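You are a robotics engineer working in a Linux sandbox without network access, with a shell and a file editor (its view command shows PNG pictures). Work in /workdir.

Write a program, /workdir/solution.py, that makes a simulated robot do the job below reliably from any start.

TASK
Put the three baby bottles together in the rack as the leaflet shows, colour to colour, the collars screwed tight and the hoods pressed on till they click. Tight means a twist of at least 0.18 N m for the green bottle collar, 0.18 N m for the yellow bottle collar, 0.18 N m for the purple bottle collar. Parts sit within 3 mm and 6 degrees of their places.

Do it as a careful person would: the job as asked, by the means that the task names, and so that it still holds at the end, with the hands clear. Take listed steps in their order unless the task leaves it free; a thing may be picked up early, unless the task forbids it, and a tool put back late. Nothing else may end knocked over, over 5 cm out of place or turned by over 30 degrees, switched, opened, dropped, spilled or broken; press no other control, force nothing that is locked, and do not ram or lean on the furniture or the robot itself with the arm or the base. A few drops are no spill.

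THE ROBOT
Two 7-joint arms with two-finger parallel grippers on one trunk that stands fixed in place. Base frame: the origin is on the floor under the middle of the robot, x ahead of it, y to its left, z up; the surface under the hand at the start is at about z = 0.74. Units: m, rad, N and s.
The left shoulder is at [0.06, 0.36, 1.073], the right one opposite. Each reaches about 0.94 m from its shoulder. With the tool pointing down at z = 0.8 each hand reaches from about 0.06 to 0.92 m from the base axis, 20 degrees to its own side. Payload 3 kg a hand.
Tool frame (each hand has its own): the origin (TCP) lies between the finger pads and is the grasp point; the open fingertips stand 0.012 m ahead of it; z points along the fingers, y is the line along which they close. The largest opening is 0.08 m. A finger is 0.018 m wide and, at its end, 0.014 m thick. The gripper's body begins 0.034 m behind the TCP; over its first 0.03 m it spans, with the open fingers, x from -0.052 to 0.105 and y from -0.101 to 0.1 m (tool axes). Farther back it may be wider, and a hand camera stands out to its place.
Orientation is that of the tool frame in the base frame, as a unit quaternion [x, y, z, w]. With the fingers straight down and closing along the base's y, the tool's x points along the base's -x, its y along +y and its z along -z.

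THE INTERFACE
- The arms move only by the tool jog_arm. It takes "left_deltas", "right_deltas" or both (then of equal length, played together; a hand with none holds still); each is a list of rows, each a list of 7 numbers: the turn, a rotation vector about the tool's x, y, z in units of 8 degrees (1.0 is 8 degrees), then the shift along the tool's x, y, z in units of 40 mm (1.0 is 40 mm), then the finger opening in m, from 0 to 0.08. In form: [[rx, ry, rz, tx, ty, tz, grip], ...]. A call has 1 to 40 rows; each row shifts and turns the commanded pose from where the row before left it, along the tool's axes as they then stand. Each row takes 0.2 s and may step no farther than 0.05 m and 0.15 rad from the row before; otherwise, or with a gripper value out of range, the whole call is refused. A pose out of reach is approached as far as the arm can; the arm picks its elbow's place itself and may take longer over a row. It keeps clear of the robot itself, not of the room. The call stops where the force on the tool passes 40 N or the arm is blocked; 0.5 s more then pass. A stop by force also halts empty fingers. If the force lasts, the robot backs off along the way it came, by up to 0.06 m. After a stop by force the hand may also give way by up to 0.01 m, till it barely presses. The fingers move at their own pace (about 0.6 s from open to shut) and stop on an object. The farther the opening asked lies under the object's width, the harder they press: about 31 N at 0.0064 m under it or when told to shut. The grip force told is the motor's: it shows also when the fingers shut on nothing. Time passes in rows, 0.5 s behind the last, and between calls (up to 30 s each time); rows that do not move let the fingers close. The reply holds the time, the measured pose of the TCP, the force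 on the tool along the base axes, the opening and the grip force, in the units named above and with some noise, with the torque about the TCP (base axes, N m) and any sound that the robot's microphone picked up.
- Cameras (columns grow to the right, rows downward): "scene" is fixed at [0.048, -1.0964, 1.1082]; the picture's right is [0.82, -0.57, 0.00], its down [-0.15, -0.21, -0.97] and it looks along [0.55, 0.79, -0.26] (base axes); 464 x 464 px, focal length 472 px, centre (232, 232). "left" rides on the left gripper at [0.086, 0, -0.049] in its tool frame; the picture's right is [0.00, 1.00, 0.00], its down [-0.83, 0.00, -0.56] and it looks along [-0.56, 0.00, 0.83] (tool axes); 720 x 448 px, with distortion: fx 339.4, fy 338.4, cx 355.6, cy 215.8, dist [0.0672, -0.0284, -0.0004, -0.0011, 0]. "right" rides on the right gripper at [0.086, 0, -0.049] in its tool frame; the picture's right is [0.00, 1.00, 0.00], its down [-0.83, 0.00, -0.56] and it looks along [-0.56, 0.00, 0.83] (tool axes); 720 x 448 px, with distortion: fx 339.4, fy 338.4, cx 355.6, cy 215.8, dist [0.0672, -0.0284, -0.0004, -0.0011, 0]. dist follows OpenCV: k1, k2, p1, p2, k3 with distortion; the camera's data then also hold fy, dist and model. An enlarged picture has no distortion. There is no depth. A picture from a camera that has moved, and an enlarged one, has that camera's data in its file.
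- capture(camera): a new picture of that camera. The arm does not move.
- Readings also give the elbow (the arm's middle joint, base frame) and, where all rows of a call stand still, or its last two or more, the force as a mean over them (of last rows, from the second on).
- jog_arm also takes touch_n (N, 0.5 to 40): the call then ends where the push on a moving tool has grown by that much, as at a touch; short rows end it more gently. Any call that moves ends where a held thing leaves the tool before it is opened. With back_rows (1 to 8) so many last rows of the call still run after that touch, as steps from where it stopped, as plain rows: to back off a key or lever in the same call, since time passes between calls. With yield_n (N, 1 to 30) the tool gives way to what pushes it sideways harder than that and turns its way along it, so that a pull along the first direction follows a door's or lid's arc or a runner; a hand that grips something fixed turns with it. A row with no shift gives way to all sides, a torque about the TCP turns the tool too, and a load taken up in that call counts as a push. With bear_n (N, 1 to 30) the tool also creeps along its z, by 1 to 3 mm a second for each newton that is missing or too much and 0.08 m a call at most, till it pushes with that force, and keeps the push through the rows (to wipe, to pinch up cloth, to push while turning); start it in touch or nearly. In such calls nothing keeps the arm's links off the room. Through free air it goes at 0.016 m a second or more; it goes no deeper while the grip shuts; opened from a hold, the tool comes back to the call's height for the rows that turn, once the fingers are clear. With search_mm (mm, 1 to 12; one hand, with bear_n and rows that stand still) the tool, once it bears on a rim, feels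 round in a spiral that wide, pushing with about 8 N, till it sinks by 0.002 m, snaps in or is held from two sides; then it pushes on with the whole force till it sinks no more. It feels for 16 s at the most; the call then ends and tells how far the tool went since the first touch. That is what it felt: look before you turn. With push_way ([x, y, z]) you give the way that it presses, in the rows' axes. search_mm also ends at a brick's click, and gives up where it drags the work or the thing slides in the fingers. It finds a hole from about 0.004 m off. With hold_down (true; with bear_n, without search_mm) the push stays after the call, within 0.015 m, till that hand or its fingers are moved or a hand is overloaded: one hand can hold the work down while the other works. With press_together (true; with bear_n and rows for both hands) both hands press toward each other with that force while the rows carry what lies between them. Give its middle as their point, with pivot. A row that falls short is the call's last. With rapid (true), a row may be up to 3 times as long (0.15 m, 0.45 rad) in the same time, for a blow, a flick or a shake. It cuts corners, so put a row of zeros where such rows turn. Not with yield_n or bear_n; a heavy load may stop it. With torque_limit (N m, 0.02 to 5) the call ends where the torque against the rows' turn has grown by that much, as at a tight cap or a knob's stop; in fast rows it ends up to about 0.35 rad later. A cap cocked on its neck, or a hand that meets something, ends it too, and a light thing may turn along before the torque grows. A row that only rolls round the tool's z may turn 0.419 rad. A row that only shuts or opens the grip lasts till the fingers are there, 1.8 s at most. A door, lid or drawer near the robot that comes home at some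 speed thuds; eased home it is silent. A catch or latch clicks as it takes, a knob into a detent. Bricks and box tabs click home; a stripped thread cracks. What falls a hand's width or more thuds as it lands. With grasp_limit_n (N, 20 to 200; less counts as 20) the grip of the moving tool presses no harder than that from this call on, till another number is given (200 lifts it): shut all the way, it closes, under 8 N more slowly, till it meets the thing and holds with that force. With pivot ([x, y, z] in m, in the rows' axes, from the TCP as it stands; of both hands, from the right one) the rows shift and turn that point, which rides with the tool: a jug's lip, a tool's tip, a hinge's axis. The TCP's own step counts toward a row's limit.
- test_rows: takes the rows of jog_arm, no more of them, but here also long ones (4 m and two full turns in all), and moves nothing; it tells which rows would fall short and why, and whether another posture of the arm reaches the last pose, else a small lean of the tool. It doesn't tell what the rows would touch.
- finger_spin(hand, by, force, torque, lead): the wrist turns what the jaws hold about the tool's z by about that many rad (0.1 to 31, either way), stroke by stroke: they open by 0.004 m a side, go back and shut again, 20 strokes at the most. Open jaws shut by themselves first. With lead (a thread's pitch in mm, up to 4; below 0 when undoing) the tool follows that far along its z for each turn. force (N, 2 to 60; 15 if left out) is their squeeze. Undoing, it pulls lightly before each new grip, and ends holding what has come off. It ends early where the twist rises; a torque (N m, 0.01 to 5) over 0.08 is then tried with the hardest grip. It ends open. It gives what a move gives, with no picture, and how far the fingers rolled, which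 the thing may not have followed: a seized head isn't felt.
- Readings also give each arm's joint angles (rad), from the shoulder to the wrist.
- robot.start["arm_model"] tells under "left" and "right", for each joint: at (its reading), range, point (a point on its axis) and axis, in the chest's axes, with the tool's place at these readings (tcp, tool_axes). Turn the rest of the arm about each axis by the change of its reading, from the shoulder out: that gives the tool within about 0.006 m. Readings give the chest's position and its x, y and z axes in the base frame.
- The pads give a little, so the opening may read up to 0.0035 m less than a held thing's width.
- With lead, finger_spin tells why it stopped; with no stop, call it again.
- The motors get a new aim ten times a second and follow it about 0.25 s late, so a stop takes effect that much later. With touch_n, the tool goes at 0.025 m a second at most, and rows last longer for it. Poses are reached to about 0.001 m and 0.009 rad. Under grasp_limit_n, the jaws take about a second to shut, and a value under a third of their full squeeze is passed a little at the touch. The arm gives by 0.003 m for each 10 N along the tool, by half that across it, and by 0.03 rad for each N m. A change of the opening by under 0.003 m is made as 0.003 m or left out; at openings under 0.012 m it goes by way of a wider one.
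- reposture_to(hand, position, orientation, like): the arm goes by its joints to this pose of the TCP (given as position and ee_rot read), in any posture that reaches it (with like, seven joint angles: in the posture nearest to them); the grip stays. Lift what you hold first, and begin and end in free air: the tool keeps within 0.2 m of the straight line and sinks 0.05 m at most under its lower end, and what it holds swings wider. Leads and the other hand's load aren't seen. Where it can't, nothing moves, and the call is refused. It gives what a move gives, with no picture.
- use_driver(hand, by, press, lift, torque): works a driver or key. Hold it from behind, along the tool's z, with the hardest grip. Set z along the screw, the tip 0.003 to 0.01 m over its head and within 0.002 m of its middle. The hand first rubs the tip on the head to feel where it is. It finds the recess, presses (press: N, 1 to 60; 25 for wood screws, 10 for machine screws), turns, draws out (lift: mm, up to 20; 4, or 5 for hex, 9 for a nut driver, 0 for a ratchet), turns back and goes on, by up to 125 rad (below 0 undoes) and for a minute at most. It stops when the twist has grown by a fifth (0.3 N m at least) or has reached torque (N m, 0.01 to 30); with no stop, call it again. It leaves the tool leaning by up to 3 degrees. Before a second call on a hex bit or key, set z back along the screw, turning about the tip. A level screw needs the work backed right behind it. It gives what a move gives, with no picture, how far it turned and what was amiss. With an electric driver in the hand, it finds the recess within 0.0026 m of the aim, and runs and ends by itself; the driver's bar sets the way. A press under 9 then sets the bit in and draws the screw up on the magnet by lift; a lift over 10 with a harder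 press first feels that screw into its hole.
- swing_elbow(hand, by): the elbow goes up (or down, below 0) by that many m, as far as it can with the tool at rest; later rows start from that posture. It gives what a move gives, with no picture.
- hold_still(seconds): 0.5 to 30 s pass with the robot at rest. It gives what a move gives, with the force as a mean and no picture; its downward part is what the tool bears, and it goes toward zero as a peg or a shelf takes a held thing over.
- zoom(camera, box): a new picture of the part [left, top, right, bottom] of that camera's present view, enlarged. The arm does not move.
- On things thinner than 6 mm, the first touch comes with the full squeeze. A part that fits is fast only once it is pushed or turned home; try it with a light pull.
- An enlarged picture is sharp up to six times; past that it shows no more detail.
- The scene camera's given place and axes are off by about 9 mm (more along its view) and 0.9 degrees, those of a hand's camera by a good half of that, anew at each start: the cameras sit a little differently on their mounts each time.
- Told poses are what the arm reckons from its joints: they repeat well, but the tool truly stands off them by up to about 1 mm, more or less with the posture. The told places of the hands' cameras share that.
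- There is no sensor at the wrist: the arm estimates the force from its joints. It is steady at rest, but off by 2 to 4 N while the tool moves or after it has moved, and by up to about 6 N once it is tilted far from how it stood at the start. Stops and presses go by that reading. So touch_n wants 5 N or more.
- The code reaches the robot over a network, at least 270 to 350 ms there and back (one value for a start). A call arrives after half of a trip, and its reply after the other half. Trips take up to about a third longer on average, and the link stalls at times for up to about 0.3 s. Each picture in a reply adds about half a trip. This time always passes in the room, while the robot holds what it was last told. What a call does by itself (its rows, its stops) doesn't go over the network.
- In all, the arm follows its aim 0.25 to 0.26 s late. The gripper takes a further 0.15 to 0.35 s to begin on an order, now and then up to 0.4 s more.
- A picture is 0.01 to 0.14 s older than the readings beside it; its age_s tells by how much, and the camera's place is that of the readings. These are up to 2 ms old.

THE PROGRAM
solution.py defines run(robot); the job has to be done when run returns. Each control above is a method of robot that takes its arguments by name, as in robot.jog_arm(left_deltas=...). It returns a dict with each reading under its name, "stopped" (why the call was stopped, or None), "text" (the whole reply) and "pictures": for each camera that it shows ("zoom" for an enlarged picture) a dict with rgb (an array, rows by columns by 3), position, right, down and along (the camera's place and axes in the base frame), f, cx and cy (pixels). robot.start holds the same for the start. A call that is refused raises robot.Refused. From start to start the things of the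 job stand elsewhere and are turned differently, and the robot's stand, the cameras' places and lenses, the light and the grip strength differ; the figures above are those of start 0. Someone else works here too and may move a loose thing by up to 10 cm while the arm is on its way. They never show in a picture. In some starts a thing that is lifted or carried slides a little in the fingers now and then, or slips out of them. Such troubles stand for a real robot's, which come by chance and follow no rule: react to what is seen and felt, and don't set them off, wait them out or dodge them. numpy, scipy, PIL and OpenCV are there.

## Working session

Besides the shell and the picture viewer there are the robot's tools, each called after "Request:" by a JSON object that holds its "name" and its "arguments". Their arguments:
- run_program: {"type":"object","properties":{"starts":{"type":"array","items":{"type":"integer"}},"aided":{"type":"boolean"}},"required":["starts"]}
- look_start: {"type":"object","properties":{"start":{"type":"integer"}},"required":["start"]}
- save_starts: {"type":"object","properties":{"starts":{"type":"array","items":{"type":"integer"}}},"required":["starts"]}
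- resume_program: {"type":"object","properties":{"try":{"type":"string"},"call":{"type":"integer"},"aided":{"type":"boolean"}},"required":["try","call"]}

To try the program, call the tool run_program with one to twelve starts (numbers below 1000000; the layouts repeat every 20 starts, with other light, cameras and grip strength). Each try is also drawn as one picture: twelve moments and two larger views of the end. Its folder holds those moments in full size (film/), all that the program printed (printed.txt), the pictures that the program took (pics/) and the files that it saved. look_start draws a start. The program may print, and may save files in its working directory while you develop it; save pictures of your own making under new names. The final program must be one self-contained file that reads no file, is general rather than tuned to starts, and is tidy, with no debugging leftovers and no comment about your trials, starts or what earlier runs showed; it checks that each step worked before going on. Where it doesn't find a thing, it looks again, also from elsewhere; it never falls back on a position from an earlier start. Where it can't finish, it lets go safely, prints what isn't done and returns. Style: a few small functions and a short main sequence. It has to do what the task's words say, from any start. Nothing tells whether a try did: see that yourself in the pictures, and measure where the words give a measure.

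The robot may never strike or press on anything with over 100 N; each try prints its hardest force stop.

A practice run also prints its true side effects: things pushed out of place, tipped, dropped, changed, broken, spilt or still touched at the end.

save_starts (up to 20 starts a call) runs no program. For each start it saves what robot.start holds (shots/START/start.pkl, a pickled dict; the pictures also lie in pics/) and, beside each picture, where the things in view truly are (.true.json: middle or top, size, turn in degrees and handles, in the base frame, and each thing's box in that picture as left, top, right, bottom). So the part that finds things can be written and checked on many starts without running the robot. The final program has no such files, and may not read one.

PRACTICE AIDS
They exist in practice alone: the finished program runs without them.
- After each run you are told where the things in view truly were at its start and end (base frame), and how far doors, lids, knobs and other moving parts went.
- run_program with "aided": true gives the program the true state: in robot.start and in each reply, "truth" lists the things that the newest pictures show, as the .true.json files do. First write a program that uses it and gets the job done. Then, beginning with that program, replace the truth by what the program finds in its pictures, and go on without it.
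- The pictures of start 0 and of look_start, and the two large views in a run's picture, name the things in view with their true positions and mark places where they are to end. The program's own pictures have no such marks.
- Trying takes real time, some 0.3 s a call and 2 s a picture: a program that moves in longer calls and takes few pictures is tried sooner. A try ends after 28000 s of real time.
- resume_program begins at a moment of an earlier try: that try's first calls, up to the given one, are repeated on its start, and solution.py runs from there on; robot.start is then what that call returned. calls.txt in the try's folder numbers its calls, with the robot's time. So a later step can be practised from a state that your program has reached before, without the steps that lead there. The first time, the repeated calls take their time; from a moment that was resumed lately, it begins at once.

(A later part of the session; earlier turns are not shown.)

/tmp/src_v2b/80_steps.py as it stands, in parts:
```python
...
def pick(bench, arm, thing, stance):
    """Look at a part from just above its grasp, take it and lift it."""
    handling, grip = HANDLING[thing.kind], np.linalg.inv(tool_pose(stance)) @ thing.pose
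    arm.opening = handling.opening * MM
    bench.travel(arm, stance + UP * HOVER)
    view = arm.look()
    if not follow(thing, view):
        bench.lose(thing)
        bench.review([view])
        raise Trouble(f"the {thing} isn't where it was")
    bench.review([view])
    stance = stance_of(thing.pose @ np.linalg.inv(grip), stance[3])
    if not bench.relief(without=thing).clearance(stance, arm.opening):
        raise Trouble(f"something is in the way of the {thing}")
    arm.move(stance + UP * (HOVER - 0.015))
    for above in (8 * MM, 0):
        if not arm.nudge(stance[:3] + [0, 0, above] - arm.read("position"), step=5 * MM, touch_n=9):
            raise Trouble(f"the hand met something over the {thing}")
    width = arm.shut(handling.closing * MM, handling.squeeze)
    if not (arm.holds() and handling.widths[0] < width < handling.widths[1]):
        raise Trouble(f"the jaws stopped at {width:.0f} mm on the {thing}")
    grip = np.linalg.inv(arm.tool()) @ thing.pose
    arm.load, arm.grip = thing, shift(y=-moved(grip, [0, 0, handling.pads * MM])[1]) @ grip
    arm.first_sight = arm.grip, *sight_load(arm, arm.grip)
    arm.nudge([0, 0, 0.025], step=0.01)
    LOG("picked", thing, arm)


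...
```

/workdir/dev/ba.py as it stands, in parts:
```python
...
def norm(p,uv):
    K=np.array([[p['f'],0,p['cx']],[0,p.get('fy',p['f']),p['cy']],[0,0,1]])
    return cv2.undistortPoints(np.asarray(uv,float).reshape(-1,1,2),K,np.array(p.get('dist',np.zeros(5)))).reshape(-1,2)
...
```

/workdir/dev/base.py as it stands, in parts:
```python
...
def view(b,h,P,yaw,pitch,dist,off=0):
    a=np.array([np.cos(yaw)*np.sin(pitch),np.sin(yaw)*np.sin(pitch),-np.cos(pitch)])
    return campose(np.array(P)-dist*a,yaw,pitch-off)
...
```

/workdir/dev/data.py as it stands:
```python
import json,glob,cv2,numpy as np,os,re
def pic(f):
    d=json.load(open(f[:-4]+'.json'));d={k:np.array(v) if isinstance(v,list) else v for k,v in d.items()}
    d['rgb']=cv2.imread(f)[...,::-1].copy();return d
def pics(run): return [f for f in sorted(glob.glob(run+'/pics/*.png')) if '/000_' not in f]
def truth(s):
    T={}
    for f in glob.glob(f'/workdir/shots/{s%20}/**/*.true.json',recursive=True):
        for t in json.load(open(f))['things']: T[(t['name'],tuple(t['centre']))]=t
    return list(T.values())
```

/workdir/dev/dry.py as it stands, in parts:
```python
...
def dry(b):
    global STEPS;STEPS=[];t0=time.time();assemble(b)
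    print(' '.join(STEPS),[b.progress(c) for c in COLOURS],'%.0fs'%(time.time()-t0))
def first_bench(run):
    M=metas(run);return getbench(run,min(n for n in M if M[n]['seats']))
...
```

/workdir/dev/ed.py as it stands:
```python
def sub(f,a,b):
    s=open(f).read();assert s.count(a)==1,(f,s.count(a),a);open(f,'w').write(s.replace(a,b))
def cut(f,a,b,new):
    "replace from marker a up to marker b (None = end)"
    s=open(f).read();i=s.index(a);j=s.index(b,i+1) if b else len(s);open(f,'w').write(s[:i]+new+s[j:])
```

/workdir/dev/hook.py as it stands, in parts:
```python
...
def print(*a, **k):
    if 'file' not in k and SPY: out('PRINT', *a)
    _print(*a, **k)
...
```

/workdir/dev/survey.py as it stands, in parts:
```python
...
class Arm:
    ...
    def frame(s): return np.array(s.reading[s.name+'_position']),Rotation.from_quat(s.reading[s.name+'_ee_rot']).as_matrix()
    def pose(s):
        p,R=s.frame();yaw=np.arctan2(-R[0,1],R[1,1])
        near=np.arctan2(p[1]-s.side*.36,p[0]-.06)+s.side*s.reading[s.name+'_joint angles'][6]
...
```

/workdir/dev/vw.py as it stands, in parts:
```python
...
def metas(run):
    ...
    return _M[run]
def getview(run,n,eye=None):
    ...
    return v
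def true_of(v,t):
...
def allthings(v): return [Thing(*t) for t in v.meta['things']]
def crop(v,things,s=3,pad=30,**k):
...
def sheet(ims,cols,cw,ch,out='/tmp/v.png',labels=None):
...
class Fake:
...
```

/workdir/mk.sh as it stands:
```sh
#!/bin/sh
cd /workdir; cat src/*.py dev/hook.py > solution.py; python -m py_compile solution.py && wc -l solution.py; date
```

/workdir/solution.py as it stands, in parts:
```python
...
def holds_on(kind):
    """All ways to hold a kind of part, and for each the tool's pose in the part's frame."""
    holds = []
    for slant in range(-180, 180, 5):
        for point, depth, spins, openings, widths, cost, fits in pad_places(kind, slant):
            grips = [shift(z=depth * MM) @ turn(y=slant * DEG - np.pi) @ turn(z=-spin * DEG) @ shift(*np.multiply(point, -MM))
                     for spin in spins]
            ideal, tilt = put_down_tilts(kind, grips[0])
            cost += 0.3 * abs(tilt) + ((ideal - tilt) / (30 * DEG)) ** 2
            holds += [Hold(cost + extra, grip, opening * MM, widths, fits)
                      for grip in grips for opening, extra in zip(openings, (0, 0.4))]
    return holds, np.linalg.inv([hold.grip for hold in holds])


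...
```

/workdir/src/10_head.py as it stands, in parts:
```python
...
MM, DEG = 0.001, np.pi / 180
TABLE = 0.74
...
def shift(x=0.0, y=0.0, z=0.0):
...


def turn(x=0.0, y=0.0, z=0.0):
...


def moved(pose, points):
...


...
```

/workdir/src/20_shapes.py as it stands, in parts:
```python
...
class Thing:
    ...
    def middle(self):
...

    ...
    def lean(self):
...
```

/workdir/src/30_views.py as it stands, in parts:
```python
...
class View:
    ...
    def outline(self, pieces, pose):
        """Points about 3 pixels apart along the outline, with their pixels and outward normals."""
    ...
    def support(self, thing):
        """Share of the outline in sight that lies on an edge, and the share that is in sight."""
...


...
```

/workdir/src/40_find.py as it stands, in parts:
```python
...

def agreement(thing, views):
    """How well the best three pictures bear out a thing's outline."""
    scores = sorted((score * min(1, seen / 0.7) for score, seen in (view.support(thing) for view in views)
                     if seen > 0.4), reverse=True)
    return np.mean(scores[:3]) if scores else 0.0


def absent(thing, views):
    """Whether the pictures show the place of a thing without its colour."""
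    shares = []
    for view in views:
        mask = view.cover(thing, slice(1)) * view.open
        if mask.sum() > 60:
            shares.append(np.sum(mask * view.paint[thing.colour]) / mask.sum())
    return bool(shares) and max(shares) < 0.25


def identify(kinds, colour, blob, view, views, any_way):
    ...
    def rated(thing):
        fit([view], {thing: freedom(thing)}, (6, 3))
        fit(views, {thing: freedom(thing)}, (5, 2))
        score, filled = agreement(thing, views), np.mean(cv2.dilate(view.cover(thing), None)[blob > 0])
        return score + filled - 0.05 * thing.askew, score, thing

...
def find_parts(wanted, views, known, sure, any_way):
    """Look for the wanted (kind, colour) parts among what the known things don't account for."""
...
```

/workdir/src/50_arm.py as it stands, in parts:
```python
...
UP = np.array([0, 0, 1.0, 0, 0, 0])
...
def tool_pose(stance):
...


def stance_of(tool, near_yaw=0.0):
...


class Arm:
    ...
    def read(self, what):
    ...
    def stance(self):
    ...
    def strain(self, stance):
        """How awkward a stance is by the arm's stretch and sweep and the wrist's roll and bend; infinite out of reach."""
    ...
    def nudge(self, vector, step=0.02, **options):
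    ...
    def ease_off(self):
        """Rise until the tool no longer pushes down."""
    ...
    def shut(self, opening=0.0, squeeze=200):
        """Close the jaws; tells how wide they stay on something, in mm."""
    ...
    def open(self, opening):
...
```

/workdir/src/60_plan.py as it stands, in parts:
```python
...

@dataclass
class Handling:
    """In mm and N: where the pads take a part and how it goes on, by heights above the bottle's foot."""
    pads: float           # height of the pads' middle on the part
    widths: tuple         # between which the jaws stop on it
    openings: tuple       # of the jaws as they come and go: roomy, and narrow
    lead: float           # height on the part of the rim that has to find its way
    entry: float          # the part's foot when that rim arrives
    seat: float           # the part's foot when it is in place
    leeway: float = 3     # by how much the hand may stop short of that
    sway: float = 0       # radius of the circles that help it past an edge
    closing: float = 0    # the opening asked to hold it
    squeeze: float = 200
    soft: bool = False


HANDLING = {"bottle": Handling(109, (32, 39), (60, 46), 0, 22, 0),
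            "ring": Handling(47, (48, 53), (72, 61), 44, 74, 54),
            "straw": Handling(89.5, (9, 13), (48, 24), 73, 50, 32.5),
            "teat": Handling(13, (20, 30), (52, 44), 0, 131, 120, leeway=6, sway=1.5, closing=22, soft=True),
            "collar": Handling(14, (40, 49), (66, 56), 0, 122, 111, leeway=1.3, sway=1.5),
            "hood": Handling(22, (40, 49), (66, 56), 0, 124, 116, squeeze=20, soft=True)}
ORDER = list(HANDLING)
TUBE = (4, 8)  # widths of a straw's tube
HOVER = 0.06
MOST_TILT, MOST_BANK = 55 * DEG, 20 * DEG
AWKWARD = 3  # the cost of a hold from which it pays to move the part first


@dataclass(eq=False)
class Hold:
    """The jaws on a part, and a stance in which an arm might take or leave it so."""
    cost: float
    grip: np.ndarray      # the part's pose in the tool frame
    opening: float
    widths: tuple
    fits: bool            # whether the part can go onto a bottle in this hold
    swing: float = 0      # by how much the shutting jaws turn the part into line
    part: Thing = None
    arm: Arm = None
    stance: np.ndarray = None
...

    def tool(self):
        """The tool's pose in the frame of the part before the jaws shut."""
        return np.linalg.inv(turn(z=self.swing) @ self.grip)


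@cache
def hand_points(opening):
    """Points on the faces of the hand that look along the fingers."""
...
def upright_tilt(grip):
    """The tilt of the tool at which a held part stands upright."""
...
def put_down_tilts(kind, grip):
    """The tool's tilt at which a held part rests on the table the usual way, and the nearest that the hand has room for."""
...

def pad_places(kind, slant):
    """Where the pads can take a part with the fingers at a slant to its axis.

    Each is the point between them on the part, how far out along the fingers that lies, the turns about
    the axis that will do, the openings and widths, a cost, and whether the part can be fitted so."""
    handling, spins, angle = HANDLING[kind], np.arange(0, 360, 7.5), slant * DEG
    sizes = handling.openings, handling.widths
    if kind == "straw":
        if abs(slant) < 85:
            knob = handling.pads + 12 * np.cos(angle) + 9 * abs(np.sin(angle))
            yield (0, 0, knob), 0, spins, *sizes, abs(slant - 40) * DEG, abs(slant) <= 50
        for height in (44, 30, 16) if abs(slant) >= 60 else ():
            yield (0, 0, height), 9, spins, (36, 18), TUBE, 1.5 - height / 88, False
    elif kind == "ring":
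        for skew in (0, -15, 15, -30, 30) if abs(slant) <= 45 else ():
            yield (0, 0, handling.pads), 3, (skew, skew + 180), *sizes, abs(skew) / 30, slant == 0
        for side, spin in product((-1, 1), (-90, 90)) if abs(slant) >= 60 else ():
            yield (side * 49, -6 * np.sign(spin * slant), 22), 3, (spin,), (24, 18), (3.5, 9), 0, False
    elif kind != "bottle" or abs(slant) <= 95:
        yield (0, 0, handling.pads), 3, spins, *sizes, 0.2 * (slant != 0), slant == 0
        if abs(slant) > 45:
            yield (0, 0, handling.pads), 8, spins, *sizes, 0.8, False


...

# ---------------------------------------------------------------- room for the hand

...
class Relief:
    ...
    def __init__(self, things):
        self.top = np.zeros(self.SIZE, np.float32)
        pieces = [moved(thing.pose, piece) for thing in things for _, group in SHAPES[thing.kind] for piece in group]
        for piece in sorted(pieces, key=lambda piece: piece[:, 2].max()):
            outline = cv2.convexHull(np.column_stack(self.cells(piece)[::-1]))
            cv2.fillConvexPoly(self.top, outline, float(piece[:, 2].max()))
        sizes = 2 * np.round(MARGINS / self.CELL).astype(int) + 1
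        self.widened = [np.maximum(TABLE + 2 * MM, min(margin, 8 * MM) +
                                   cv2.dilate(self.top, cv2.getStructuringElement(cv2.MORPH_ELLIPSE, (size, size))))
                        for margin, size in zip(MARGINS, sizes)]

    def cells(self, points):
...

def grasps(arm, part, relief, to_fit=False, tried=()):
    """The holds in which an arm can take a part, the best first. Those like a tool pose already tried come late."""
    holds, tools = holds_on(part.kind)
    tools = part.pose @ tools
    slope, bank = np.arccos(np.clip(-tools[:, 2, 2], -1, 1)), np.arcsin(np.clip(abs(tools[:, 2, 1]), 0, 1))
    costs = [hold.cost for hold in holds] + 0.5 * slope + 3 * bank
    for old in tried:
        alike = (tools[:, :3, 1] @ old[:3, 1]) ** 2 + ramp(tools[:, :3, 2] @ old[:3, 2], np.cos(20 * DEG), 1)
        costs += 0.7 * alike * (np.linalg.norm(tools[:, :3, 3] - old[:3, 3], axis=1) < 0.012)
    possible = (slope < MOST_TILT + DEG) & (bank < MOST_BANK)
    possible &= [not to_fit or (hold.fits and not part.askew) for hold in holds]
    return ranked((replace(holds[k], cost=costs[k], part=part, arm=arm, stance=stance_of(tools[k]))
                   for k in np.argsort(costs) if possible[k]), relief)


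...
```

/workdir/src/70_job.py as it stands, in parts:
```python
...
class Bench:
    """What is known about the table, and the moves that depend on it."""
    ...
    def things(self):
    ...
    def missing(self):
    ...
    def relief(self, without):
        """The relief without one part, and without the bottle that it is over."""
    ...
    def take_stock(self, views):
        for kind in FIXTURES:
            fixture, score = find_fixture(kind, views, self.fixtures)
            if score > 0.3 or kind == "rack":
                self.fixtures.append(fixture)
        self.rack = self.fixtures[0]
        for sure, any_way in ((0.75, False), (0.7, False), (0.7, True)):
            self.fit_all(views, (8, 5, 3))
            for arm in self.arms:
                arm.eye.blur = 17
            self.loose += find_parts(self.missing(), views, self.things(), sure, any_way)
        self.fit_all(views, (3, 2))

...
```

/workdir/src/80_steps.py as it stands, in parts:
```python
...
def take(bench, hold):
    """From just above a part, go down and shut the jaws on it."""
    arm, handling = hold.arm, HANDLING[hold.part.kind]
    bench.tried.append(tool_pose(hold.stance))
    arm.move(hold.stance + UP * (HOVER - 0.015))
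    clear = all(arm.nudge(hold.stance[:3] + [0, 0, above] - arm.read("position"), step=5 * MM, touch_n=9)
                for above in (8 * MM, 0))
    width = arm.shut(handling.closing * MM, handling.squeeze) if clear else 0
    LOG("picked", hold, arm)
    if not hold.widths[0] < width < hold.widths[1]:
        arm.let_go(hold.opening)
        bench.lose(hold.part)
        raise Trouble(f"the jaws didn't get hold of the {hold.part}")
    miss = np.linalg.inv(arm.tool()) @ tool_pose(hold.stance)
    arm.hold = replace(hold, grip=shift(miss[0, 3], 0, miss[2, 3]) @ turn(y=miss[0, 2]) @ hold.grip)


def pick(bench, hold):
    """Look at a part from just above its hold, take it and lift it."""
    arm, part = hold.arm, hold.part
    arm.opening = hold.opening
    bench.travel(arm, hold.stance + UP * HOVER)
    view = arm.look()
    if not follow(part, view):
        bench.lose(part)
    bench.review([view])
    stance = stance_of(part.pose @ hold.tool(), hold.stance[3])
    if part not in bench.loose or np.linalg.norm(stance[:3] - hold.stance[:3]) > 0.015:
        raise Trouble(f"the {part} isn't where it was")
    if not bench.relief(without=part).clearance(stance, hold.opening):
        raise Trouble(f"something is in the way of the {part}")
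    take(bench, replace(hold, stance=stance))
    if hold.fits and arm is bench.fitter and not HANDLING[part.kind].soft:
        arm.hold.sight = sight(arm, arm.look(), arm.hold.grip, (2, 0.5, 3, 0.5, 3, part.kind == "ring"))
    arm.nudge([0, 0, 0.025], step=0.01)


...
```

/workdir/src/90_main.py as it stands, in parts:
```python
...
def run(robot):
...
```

```bash
cd /workdir && python - <<'E'
exec(open('dev/ed.py').read())
f='src/60_plan.py'
sub(f,"TUBE = (4, 8)  # widths of a straw's tube\n","")
cut(f,"def pad_places(kind, slant):","# ---------------------------------------------------------------- room for the hand",'''@dataclass
class Pads:
    """In mm and degrees: one place for the pads on a part."""
    point: tuple          # between them, on the part
    depth: float          # how far out along the fingers that lies
    openings: tuple
    widths: tuple
    cost: float = 0
    fits: bool = False
    swing: float = 0
    spins: tuple = tuple(np.arange(0, 360, 7.5))  # the turns about the part's axis that will do


def pad_places(kind, slant):
    """Where the pads can take a part with the fingers at a slant to its axis."""
    handling, angle = HANDLING[kind], slant * DEG
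    usual = Pads((0, 0, handling.pads), 3, handling.openings, handling.widths, 0.2 * (slant != 0), slant == 0)
    if kind == "straw":
        if abs(slant) < 85:
            knob = handling.pads + 12 * np.cos(angle) + 9 * abs(np.sin(angle))
            yield replace(usual, point=(0, 0, knob), depth=0, cost=abs(slant - 40) * DEG, fits=abs(slant) <= 50)
        for height, swing in product((44, 30, 22), (0, -35, 35, -60, 60)) if abs(slant) >= 60 else ():
            if height + abs(swing) < 85:
                openings = (abs(swing) * 0.8 + 8,) if swing else (36, 18)
                yield Pads((0, 0, height), 9, openings, (4, 8), 1.5 - height / 88 + abs(swing) / 35, swing=swing)
    elif kind == "ring":
        for skew in (0, -15, 15, -30, 30) if abs(slant) <= 45 else ():
            yield replace(usual, cost=abs(skew) / 30, spins=(skew, skew + 180))
        for side, spin in product((-1, 1), (-90, 90)) if abs(slant) >= 60 else ():
            yield Pads((side * 49, -6 * np.sign(spin * slant), 22), 3, (24, 18), (3.5, 9), spins=(spin,))
    elif kind != "bottle" or abs(slant) <= 95:
        yield usual
        if abs(slant) > 45:
            yield replace(usual, depth=8, cost=0.8)


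@cache
def holds_on(kind):
    """All ways to hold a kind of part, and for each the tool's pose in the part's frame."""
    holds = []
    for slant in range(-180, 180, 5):
        for pads in pad_places(kind, slant):
            hand, point = shift(z=pads.depth * MM) @ turn(y=slant * DEG - np.pi), shift(*np.multiply(pads.point, -MM))
            grips = [hand @ turn(z=-spin * DEG) @ point for spin in pads.spins]
            ideal, tilt = put_down_tilts(kind, grips[0])
            cost = pads.cost + 0.3 * abs(tilt) + ((ideal - tilt) / (30 * DEG)) ** 2
            holds += [Hold(cost + extra, grip, opening * MM, pads.widths, pads.fits, pads.swing * DEG)
                      for grip in grips for opening, extra in zip(pads.openings, (0, 0.4))]
    return holds, np.array([hold.tool() for hold in holds])


''')
sub(f,"np.maximum(TABLE + 2 * MM, min(margin, 8 * MM) +","np.maximum(TABLE + min(margin / 4, 2 * MM), min(margin, 8 * MM) +")
f='src/80_steps.py'
sub(f,"""    clear = all(arm.nudge(hold.stance[:3] + [0, 0, above] - arm.read("position"), step=5 * MM, touch_n=9)
                for above in (8 * MM, 0))
    width = arm.shut(handling.closing * MM, handling.squeeze) if clear else 0
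""","""    for above in (8 * MM, 0):
        if not arm.nudge(hold.stance[:3] + [0, 0, above] - arm.read("position"), step=5 * MM, touch_n=9):
            arm.ease_off()
            break
    arrived = arm.read("position")[2] < hold.stance[2] + 2.5 * MM
    width = arm.shut(handling.closing * MM, handling.squeeze) if arrived else 0
""")
E
time python dev/dry.py 026_start57 024_start42 | uniq
```

```text
026_start57 Trouble: there is no way to take the blue straw
Trouble: there is no way to take the blue straw
l:ring[18, 40, 0]s40o72c25$2.0->[0.62, -0.08]t40/40 r:straw[22, 32, 0]s-50o48c25$2.5=>[105, -50, 0]s-50o48c25$0.5 r:straw[47, 1, 0]s80w-35o36c16$3.0->[0.62, -0.58]t0/0 l:co> [6.0, 6.0, 2.0] 23s
024_start42 l:bo> l:bo> l:ri> r:straw[55, 0, 0]s80o36c25$1.5->[0.46, -0.04]t0/0 r:straw[90, -4, 0]s75o48c10$1.7->[0.46, -0.04]t-5/-5 r:straw[56, 0, 0]s80w-35o36c16$2.8->[0.46, -0.04]t0/0 r:collar[15, 0, 0]s0o56c6$1.8=>[30, 0, 0]s0o56c25$0.3 [6.0, 6.0, 6.0] 25s
real	0m48.892s
user	0m48.524s
sys	0m0.437s
```

```bash
cd /workdir && cat > /tmp/d57.py <<'E'
exec(open('/workdir/dev/dry.py').read())
b=first_bench('026_start57')
t=[t for t in b.loose if t.kind=='straw'][2]
r=b.relief(t);arm=b.arms[1]
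holds,tools=holds_on('straw');tools=t.pose@tools
print(len(holds))
def span(arm,st):
    tool=tool_pose(st);fl=moved(tool,[0,0,-.207])-arm.shoulder;ac=fl-fl@tool[:3,2]*tool[:3,2];return np.linalg.norm(fl-.088*ac/np.linalg.norm(ac))
rows=[]
for h,T in zip(holds,tools):
    sl=np.degrees(np.arccos(-T[2,2]));bk=np.degrees(np.arcsin(T[2,1]))
    if sl<56 and abs(bk)<20:
        st=stance_of(T)
        if span(arm,st)<.72 and (-2.2<st[3]):
            P=moved(tool_pose(st),hand_points(h.opening));gap=P[:,2]-np.maximum(r.widened[0][r.cells(P)],0);k=gap.argmin()
            rows.append((round(gap[k]*1000,1),round(span(arm,st),3),np.degrees(st[3:]).round().tolist(),round(h.opening*1000),round(h.swing/DEG),round(upright_tilt(h.grip)/DEG),(hand_points(h.opening)[k]*1000).round().tolist(), round(moved(np.linalg.inv(h.grip),[0,0,0])[2]*1000),arm.strain(st),arm.strain(st+UP*HOVER)))
rows.sort(key=lambda r:-r[0])
for x in rows[:15]: print(*x)
E
python /tmp/d57.py
```

```text
36096
1.1 0.718 [21.0, 13.0, 0.0] 36 -35 90 [87.0, 13.0, -49.0] 22 inf 0.6908100993662932
-0.2 0.71 [18.0, 9.0, -11.0] 36 -35 80 [9.0, 32.0, 12.0] 46 0.6782816499663824 0.4117079631897181
-0.5 0.7 [175.0, -16.0, 2.0] 56 -60 -85 [-9.0, -42.0, 12.0] 23 0.8185284539305703 0.5282602435015459
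-1.1 0.715 [18.0, 5.0, -14.0] 36 -35 75 [9.0, 32.0, 12.0] 46 inf 0.5798527225233069
-1.3 0.719 [21.0, 13.0, 0.0] 36 -35 90 [104.0, 13.0, -49.0] 30 inf 0.7377890777237502
-1.4 0.697 [176.0, -18.0, -2.0] 56 -60 -90 [-52.0, 17.0, -45.0] 22 0.7311669752195299 0.512893090843855
-1.9 0.715 [22.0, 17.0, 3.0] 36 -35 95 [75.0, 13.0, -49.0] 21 inf 0.6086419332190346
-2.3 0.718 [177.0, -12.0, -6.0] 56 -60 -90 [-9.0, 42.0, 12.0] 22 inf 1.0980910460079747
-2.3 0.718 [-3.0, 12.0, 6.0] 56 -60 90 [9.0, -42.0, 12.0] 22 inf 0.626852147969509
-2.6 0.714 [23.0, 21.0, 6.0] 36 -35 100 [9.0, -32.0, 12.0] 20 0.8290164109027104 0.5499896807693011
-3.2 0.704 [174.0, -13.0, 6.0] 56 -60 -80 [-9.0, -42.0, 12.0] 24 0.9344876117026253 0.6549330022022144
-3.2 0.705 [19.0, 13.0, -9.0] 36 -35 85 [110.0, 13.0, -49.0] 45 0.5487438732603906 0.27085129199197766
-3.7 0.711 [18.0, 5.0, -14.0] 36 -35 75 [9.0, 32.0, 12.0] 32 0.7315475441616284 0.46586337963767344
-4.6 0.718 [18.0, 1.0, -17.0] 36 -35 70 [9.0, 32.0, 12.0] 33 inf 0.6526767651956786
-4.6 0.698 [15.0, 10.0, -20.0] 36 -35 75 [9.0, 32.0, 12.0] 46 0.3075585749403086 0.07561398480899419
```

```bash
cd /workdir && python - <<'E'
exec(open('dev/ed.py').read())
f='src/60_plan.py'
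sub(f,'''
    def tool(self):
        """The tool's pose in the frame of the part before the jaws shut."""
        return np.linalg.inv(turn(z=self.swing) @ self.grip)
''','')
sub(f,"np.array([hold.tool() for hold in holds])","np.linalg.inv([hold.grip for hold in holds])")
sub(f,'''def grasps(arm, part''','''def swung(tools, angles):
    """Tool poses, each turned by an angle about the vertical through its fingertips."""
    turns, tips = np.tile(np.eye(4), (len(tools), 1, 1)), tools @ [0, 0, 9 * MM, 1]
    turns[:, :3, :3] = Rotation.from_rotvec(np.outer(angles, [0, 0, 1])).as_matrix()
    turns[:, :, 3] += tips - np.einsum("nij,nj->ni", turns, tips)
    return turns @ tools


def grasps(arm, part''')
sub(f,"    tools = part.pose @ tools\n","    tools = swung(part.pose @ tools, [hold.swing for hold in holds])\n")
f='src/80_steps.py'
sub(f,"""    arm, part = hold.arm, hold.part
    arm.opening""","""    arm, part, expected = hold.arm, hold.part, hold.part.pose
    arm.opening""")
sub(f,"stance_of(part.pose @ hold.tool(), hold.stance[3])","stance_of(part.pose @ np.linalg.inv(expected) @ tool_pose(hold.stance), hold.stance[3])")
E
sed -i 's/tools=t.pose@tools/tools=swung(t.pose@tools,[h.swing for h in holds])/' /tmp/d57.py; python /tmp/d57.py | head -6; time python dev/dry.py 026_start57 | uniq
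```

```text
36096
1.8 0.716 [177.0, -11.0, 0.0] 56 -60 -90 [-9.0, -42.0, 12.0] 22 inf 1.0467829912065936
1.8 0.713 [21.0, 11.0, -7.0] 36 -35 90 [9.0, 32.0, 12.0] 44 0.7901360304242653 0.5332833068896667
1.8 0.716 [-3.0, 11.0, -0.0] 56 -60 90 [9.0, 42.0, 12.0] 22 inf 0.5755440931681246
1.1 0.703 [177.0, -16.0, 0.0] 56 -60 -95 [-9.0, -42.0, 12.0] 21 0.8919238256238945 0.6068057946301672
-1.4 0.712 [19.0, 6.0, -15.0] 36 -35 85 [9.0, 32.0, 12.0] 45 0.7576873248311786 0.49412659506322987
026_start57 l:ring[18, 40, 0]s40o72c25$2.0->[0.62, -0.08]t40/40 r:straw[22, 32, 0]s-50o48c25$2.5=>[105, -50, 0]s-50o48c25$0.5 r:straw[47, 1, 0]s80w-35o36c16$2.9->[0.62, -0.58]t0/0 r:straw[21, 11, -7]s90w-35o36c3$6.0->[0.62, -0.58]t10/10 l:co> [6.0, 6.0, 6.0] 12s
real	0m12.782s
user	0m12.708s
sys	0m0.248s
```

```bash
cd /workdir && cat dev/per.py | head -40; cat > dev/sv.py <<'E'
exec(open('/workdir/dev/vw.py').read())
def survey_check(run):
    M=metas(run);ns=sorted(M)[:8];b=Bench(Fake(int(run.split('start')[1].split('_')[0])));eyes={a.name:a.eye for a in b.arms}
    V=[getview(run,n,eyes[M[n]['hand']]) for n in ns];t0=time.time();b.take_stock(V);bad=[]
    for t in b.loose:
        c=[x for x in (true_of(v,t) for v in V) if x]
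        if c:
            x=min(c,key=lambda x:np.linalg.norm(t.middle()-x['centre']));e=np.linalg.norm(t.middle()-x['centre'])*1000
            if e>3 or t.askew or abs(t.lean()/DEG-x.get('tilt',0))>4: bad.append((str(t),t.askew,round(e,1),round(t.lean()/DEG),x.get('tilt',0)))
    print(run,len(b.loose),b.missing(),len(b.fixtures),bad,'%.0fs'%(time.time()-t0),flush=True);return b,V
if sys.argv[0].endswith('sv.py'):
    for r in sys.argv[1:]: survey_check(r)
E
python dev/sv.py 026_start51 026_start57 026_start41 026_start44 026_start46 026_start47 026_start49 026_start52 > /tmp/a.txt 2>&1 & python dev/sv.py 026_start53 026_start56 026_start58 026_start59 024_start40 024_start42 024_start43 024_start45 > /tmp/b.txt 2>&1; wait; cat /tmp/a.txt /tmp/b.txt
```

```text
import sys,time;sys.path[:0]=['/workdir/dev']
from data import *
exec(''.join(open(f).read() for f in sorted(glob.glob('/workdir/src/[1-4]*.py'))))
np.set_printoptions(precision=4,suppress=True,linewidth=150)
CAM=np.eye(4);CAM[:3,3]=.086,0,-.049;s_,c_=.5621,.8271;CAM[:3,:3]=np.array([[0,1,0],[-c_,0,-s_],[-s_,0,c_]]).T
def mkview(f,eye,opening=.08):
    p=pic(f);T=np.eye(4);T[:3,3]=p['position'];T[:3,:3]=np.column_stack([p['right'],p['down'],p['along']])
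    v=View(p,eye,T@np.linalg.inv(CAM),opening);v.file=f;v.pic=p;return v
def load(run):
    eyes={'left':Eye(),'right':Eye()}
    return eyes,[mkview(f,eyes['left' if 'left' in f else 'right']) for f in pics(run)[:8]]
def draw(v,things,s=2,paint=None):
    p=v.pic;K=np.array([[v.f,0,v.centre[0]],[0,v.f,v.centre[1]],[0,0,1]]);K2=K.copy();K2[1,1]=p['fy']
    im=cv2.undistort(p['rgb'],K2,p['dist'].astype(float),None,K)[...,::-1] if paint is None else cv2.cvtColor((v.paint[paint]*255).astype('u1'),cv2.COLOR_GRAY2BGR)
    im=(im*(.6+.4*v.open[...,None])).astype('u1');im=cv2.resize(im,None,fx=s,fy=s,interpolation=cv2.INTER_CUBIC)
    for t in things:
        P,n,o,st,_=v.edges(t,3)
        for q,a,b in zip(v.project(P)[0],o,st):
            c=(0,255,0) if b>.5 and abs(a)<1.5 else (0,0,255)
            u,w=((q+.5)*s-.5).round().astype(int);im[max(w,0):w+2,max(u,0):u+2]=c
    return im
def mstr(e): return f"{(e.pose[:3,3]*1000).round(1)} {np.degrees(Rotation.from_matrix(e.pose[:3,:3]).as_rotvec()).round(2)}"
def compare(s,parts):
    T=truth(s);E=[];msg=[]
    for t in T:
        kind=[k for k in ('collar','hood','teat','straw','ring','bottle') if k in t['name']][0]
        c=[p for p in parts if p.kind==kind and (p.colour in t['name'] or kind in('teat','straw'))]
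        if not c: msg.append('MISSING '+t['name']);continue
        e=min((p.middle()-t['centre'] for p in c),key=np.linalg.norm)*1000;E.append(e)
        if np.linalg.norm(e)>3: msg.append(f"{t['name']} {e.round(1)}")
    return f"n={len(parts)} rms {np.sqrt(np.mean(np.square(E),0)).round(1)} {msg}"
def survey(run):
    eyes,V=load(run);known=[]
    for k in FIXTURES: known.append(find_fixture(k,V,known)[0])
    U={e:(None,MOUNT_SPREAD) for e in eyes.values()}
    parts=[]
    for sure,rest in ((.75,False),(.75,False),(.75,True),(.55,True)):
        fit(V,{**U,**{t:freedom(t) for t in known[::2]+parts}},(8,5,3))
        w=list(PARTS)
        for p in parts: w.remove((p.kind,p.colour))
026_start51 18 [] 3 [('blue straw', True, np.float64(1.7), 47, 47)] 16s
026_start57 17 [('bottle', 'yellow')] 3 [] 24s
026_start41 18 [] 3 [] 17s
026_start44 18 [] 3 [] 15s
026_start46 18 [] 3 [] 12s
026_start47 18 [] 3 [] 12s
026_start49 18 [] 3 [] 14s
026_start52 18 [] 3 [] 15s
026_start53 18 [] 3 [] 15s
026_start56 18 [] 3 [] 14s
026_start58 17 [('bottle', 'yellow')] 3 [] 13s
026_start59 18 [] 3 [('beige teat', True, np.float64(4.8), 17, 0)] 16s
024_start40 18 [] 3 [] 15s
024_start42 17 [('bottle', 'yellow')] 3 [] 22s
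024_start43 18 [] 3 [] 14s
024_start45 18 [] 3 [] 15s
```

```bash
cd /workdir && cat > /tmp/t.py <<'E'
exec(open('/workdir/dev/sv.py').read())
ims=[];L=[]
for run,kind,colour in (('026_start58','bottle','yellow'),('026_start57','bottle','yellow'),('026_start59','teat','beige')):
    b,V=survey_check(run)
    ref=[t for t in allthings(getview(run,min(n for n in metas(run) if metas(run)[n]['seats']))) if t.kind==kind and t.colour==colour]
    if kind=='teat': ref=[min(ref,key=lambda t:np.linalg.norm(t.middle()-[x for x in b.loose if x.askew][0].middle()))]
    t=ref[0];print(t.middle(),[tuple(np.round(v.support(t),2).tolist()) for v in V],agreement(t,V))
    DEBUG=1;find_parts([(kind,colour)],V,[x for x in b.things() if not x.askew],.7,True);DEBUG=0
    for v in sorted(V,key=lambda v:-v.support(t)[1])[:4]: ims.append(crop(v,[t],pad=25));L.append(f'{run} {v.n}')
sheet(ims,4,360,300,labels=L)
E
python /tmp/t.py
```

```text
026_start58 17 [('bottle', 'yellow')] 3 [] 12s
[0.4147 0.073  0.799 ] [(0.47, 0.98), (0.54, 0.99), (0.35, 0.99), (0.37, 0.84), (0.48, 0.99), (0.0, 0.0), (0.0, 0.0), (0.0, 0.0)] 0.4953723670883279
yellow [ 0.499 -0.207  0.76 ] [('bottle', '', 89, 1.12, 0.12), ('bottle', 'A', 102, 1.1, 0.15), ('bottle', 'A', 77, 1.1, 0.15), ('bottle', 'A', 101, 1.1, 0.15)]
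yellow [ 0.5   -0.203  0.76 ] [('bottle', '', 89, 1.13, 0.13), ('bottle', 'A', 101, 1.08, 0.13), ('bottle', 'A', 103, 1.08, 0.14), ('bottle', 'A', 80, 1.06, 0.15)]
yellow [ 0.501 -0.209  0.76 ] [('bottle', 'A', 104, 1.11, 0.16), ('bottle', '', 89, 1.1, 0.1), ('bottle', 'A', 100, 1.1, 0.15), ('bottle', 'A', 77, 1.1, 0.15)]
yellow [0.403 0.054 0.76 ] [('bottle', '', 0, 1.57, 0.57), ('bottle', 'A', 33, 1.11, 0.16), ('bottle', 'A', 129, 1.1, 0.16), ('bottle', 'A', 136, 1.09, 0.14)]
yellow [ 0.501 -0.191  0.76 ] [('bottle', 'A', 98, 1.09, 0.14), ('bottle', '', 89, 1.09, 0.09), ('bottle', 'A', 98, 1.09, 0.14), ('bottle', 'A', 81, 1.09, 0.14)]
026_start57 17 [('bottle', 'yellow')] 3 [] 14s
[0.6366 0.1674 0.799 ] [(0.71, 0.99), (0.74, 0.97), (0.49, 0.99), (0.59, 0.99), (0.61, 0.99), (0.0, 0.0), (0.0, 0.0), (0.0, 0.0)] 0.6841370870611801
yellow [ 0.704 -0.259  0.76 ] [('bottle', '', 89, 1.14, 0.14), ('bottle', 'A', 111, 1.12, 0.17), ('bottle', 'A', 114, 1.11, 0.16), ('bottle', 'A', 63, 1.11, 0.16)]
yellow [ 0.686 -0.25   0.76 ] [('bottle', 'A', 108, 1.08, 0.17), ('bottle', 'A', 111, 1.07, 0.18), ('bottle', 'A', 70, 1.05, 0.14), ('bottle', 'A', 67, 1.03, 0.14)]
yellow [0.639 0.172 0.76 ] [('bottle', '', 0, 1.68, 0.68), ('bottle', 'A', 55, 1.16, 0.21), ('bottle', 'A', 57, 1.16, 0.21), ('bottle', 'A', 123, 1.15, 0.2)]
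yellow [ 0.704 -0.255  0.76 ] [('bottle', 'A', 112, 1.13, 0.18), ('bottle', 'A', 112, 1.13, 0.18), ('bottle', '', 89, 1.12, 0.12), ('bottle', 'A', 67, 1.11, 0.16)]
yellow [0.647 0.184 0.76 ] [('bottle', '', 0, 1.68, 0.68), ('bottle', 'A', 136, 1.18, 0.23), ('bottle', 'A', 136, 1.17, 0.22), ('bottle', 'A', 44, 1.17, 0.22)]
yellow [ 0.687 -0.25   0.76 ] [('bottle', 'A', 110, 1.13, 0.18), ('bottle', '', 89, 1.13, 0.13), ('bottle', 'A', 107, 1.12, 0.17), ('bottle', 'A', 68, 1.1, 0.15)]
yellow [ 0.702 -0.259  0.76 ] [('bottle', '', 89, 1.14, 0.14), ('bottle', 'A', 117, 1.14, 0.19), ('bottle', 'A', 110, 1.12, 0.17), ('bottle', 'A', 67, 1.1, 0.15)]
yellow [ 0.698 -0.256  0.76 ] [('bottle', 'A', 118, 1.15, 0.2), ('bottle', 'A', 117, 1.14, 0.19), ('bottle', '', 89, 1.13, 0.13), ('bottle', 'A', 61, 1.1, 0.15)]
yellow [ 0.702 -0.243  0.76 ] [('bottle', 'A', 111, 1.13, 0.18), ('bottle', '', 89, 1.13, 0.14), ('bottle', 'A', 109, 1.12, 0.17), ('bottle', 'A', 67, 1.1, 0.15)]
yellow [ 0.698 -0.241  0.76 ] [('bottle', 'A', 109, 1.12, 0.17), ('bottle', 'A', 108, 1.11, 0.16), ('bottle', '', 89, 1.11, 0.11), ('bottle', 'A', 73, 1.07, 0.12)]
026_start59 18 [] 3 [('beige teat', True, np.float64(4.8), 17, 0)] 9s
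[ 0.3314 -0.0056  0.759 ] [(0.88, 0.44), (0.76, 0.47), (0.96, 0.98), (0.0, 0.0), (0.91, 0.03), (0.0, 0.0), (0.0, 0.0), (0.0, 0.0)] 0.6729457519278004
beige [ 0.337 -0.002  0.76 ] [('teat', '', 0, 1.67, 0.67), ('teat', 'A', 5, 1.64, 0.69), ('teat', 'A', 6, 1.61, 0.66), ('teat', '', 112, 1.43, 0.44)]
beige [ 0.336 -0.008  0.76 ] [('teat', '', 0, 1.66, 0.66), ('teat', 'A', 5, 1.62, 0.67), ('teat', 'A', 3, 1.61, 0.66), ('teat', '', 112, 1.27, 0.27)]
beige [0.331 0.002 0.76 ] [('teat', '', 0, 1.68, 0.68), ('teat', 'A', 12, 1.66, 0.71), ('teat', 'A', 1, 1.62, 0.67), ('teat', '', 113, 1.49, 0.49)]
```

View /tmp/v.png

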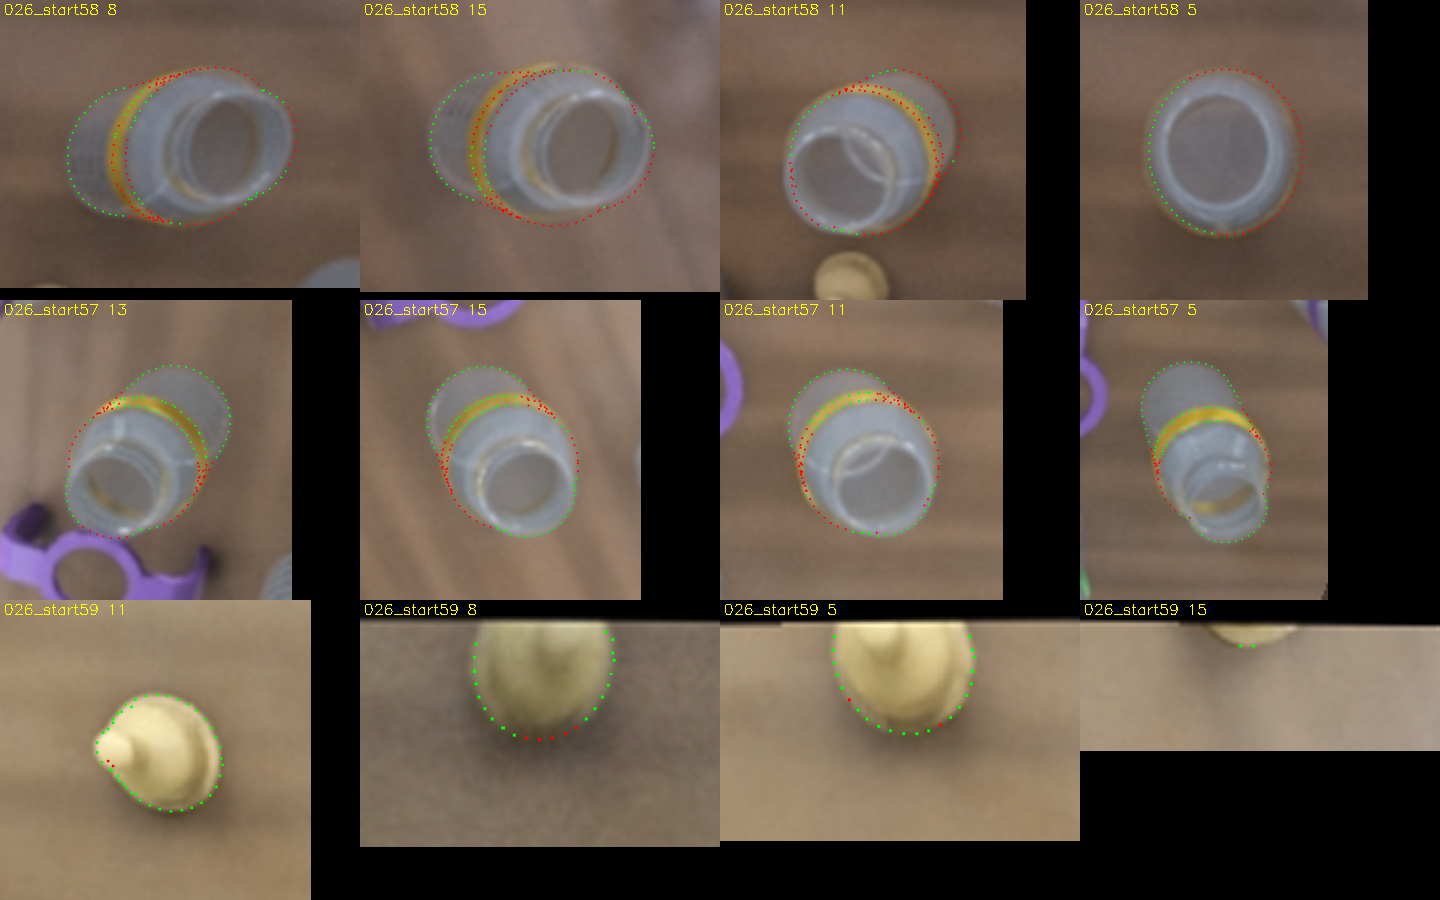

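```bash
cd /workdir && python - <<'E'
exec(open('dev/ed.py').read())
f='src/40_find.py'
cut(f,"def agreement(","def absent(",'''def agreement(thing, views):
    """How well the best three pictures bear out a thing's outline."""
    best = sorted((pair for pair in (view.support(thing) for view in views) if pair[1] > 0.4), key=np.prod)[-3:]
    return sum(map(np.prod, best)) / max(0.7, sum(seen for _, seen in best))


''')
sub(f,"score + filled - 0.05 * thing.askew","score + filled - 0.1 * thing.askew")
sub('src/70_job.py',"((0.75, False), (0.7, False), (0.7, True))","((0.75, False), (0.7, False), (0.7, True), (0.5, True))")
E
python dev/sv.py 026_start51 026_start57 026_start41 026_start44 026_start46 026_start47 026_start49 026_start52 > /tmp/a.txt 2>&1 & python dev/sv.py 026_start53 026_start56 026_start58 026_start59 024_start40 024_start42 024_start43 024_start45 > /tmp/b.txt 2>&1; wait; cat /tmp/a.txt /tmp/b.txt
```

```text
026_start51 18 [] 3 [('blue straw', True, np.float64(1.7), 47, 47)] 17s
026_start57 18 [] 3 [] 32s
026_start41 18 [] 3 [] 30s
026_start44 18 [] 3 [] 19s
026_start46 18 [] 3 [] 15s
026_start47 18 [] 3 [] 15s
026_start49 18 [] 3 [] 17s
026_start52 18 [] 3 [] 20s
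026_start53 18 [] 3 [] 29s
026_start56 18 [] 3 [] 16s
026_start58 18 [] 3 [] 20s
026_start59 18 [] 3 [] 16s
024_start40 18 [] 3 [] 18s
024_start42 18 [] 3 [] 30s
024_start43 18 [] 3 [] 16s
024_start45 18 [] 3 [] 20s
```

```bash
cd /workdir && ./mk.sh && python -c "import ast;ast.parse(open('solution.py').read())"
```

```text
1595 solution.py
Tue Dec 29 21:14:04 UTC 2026
```

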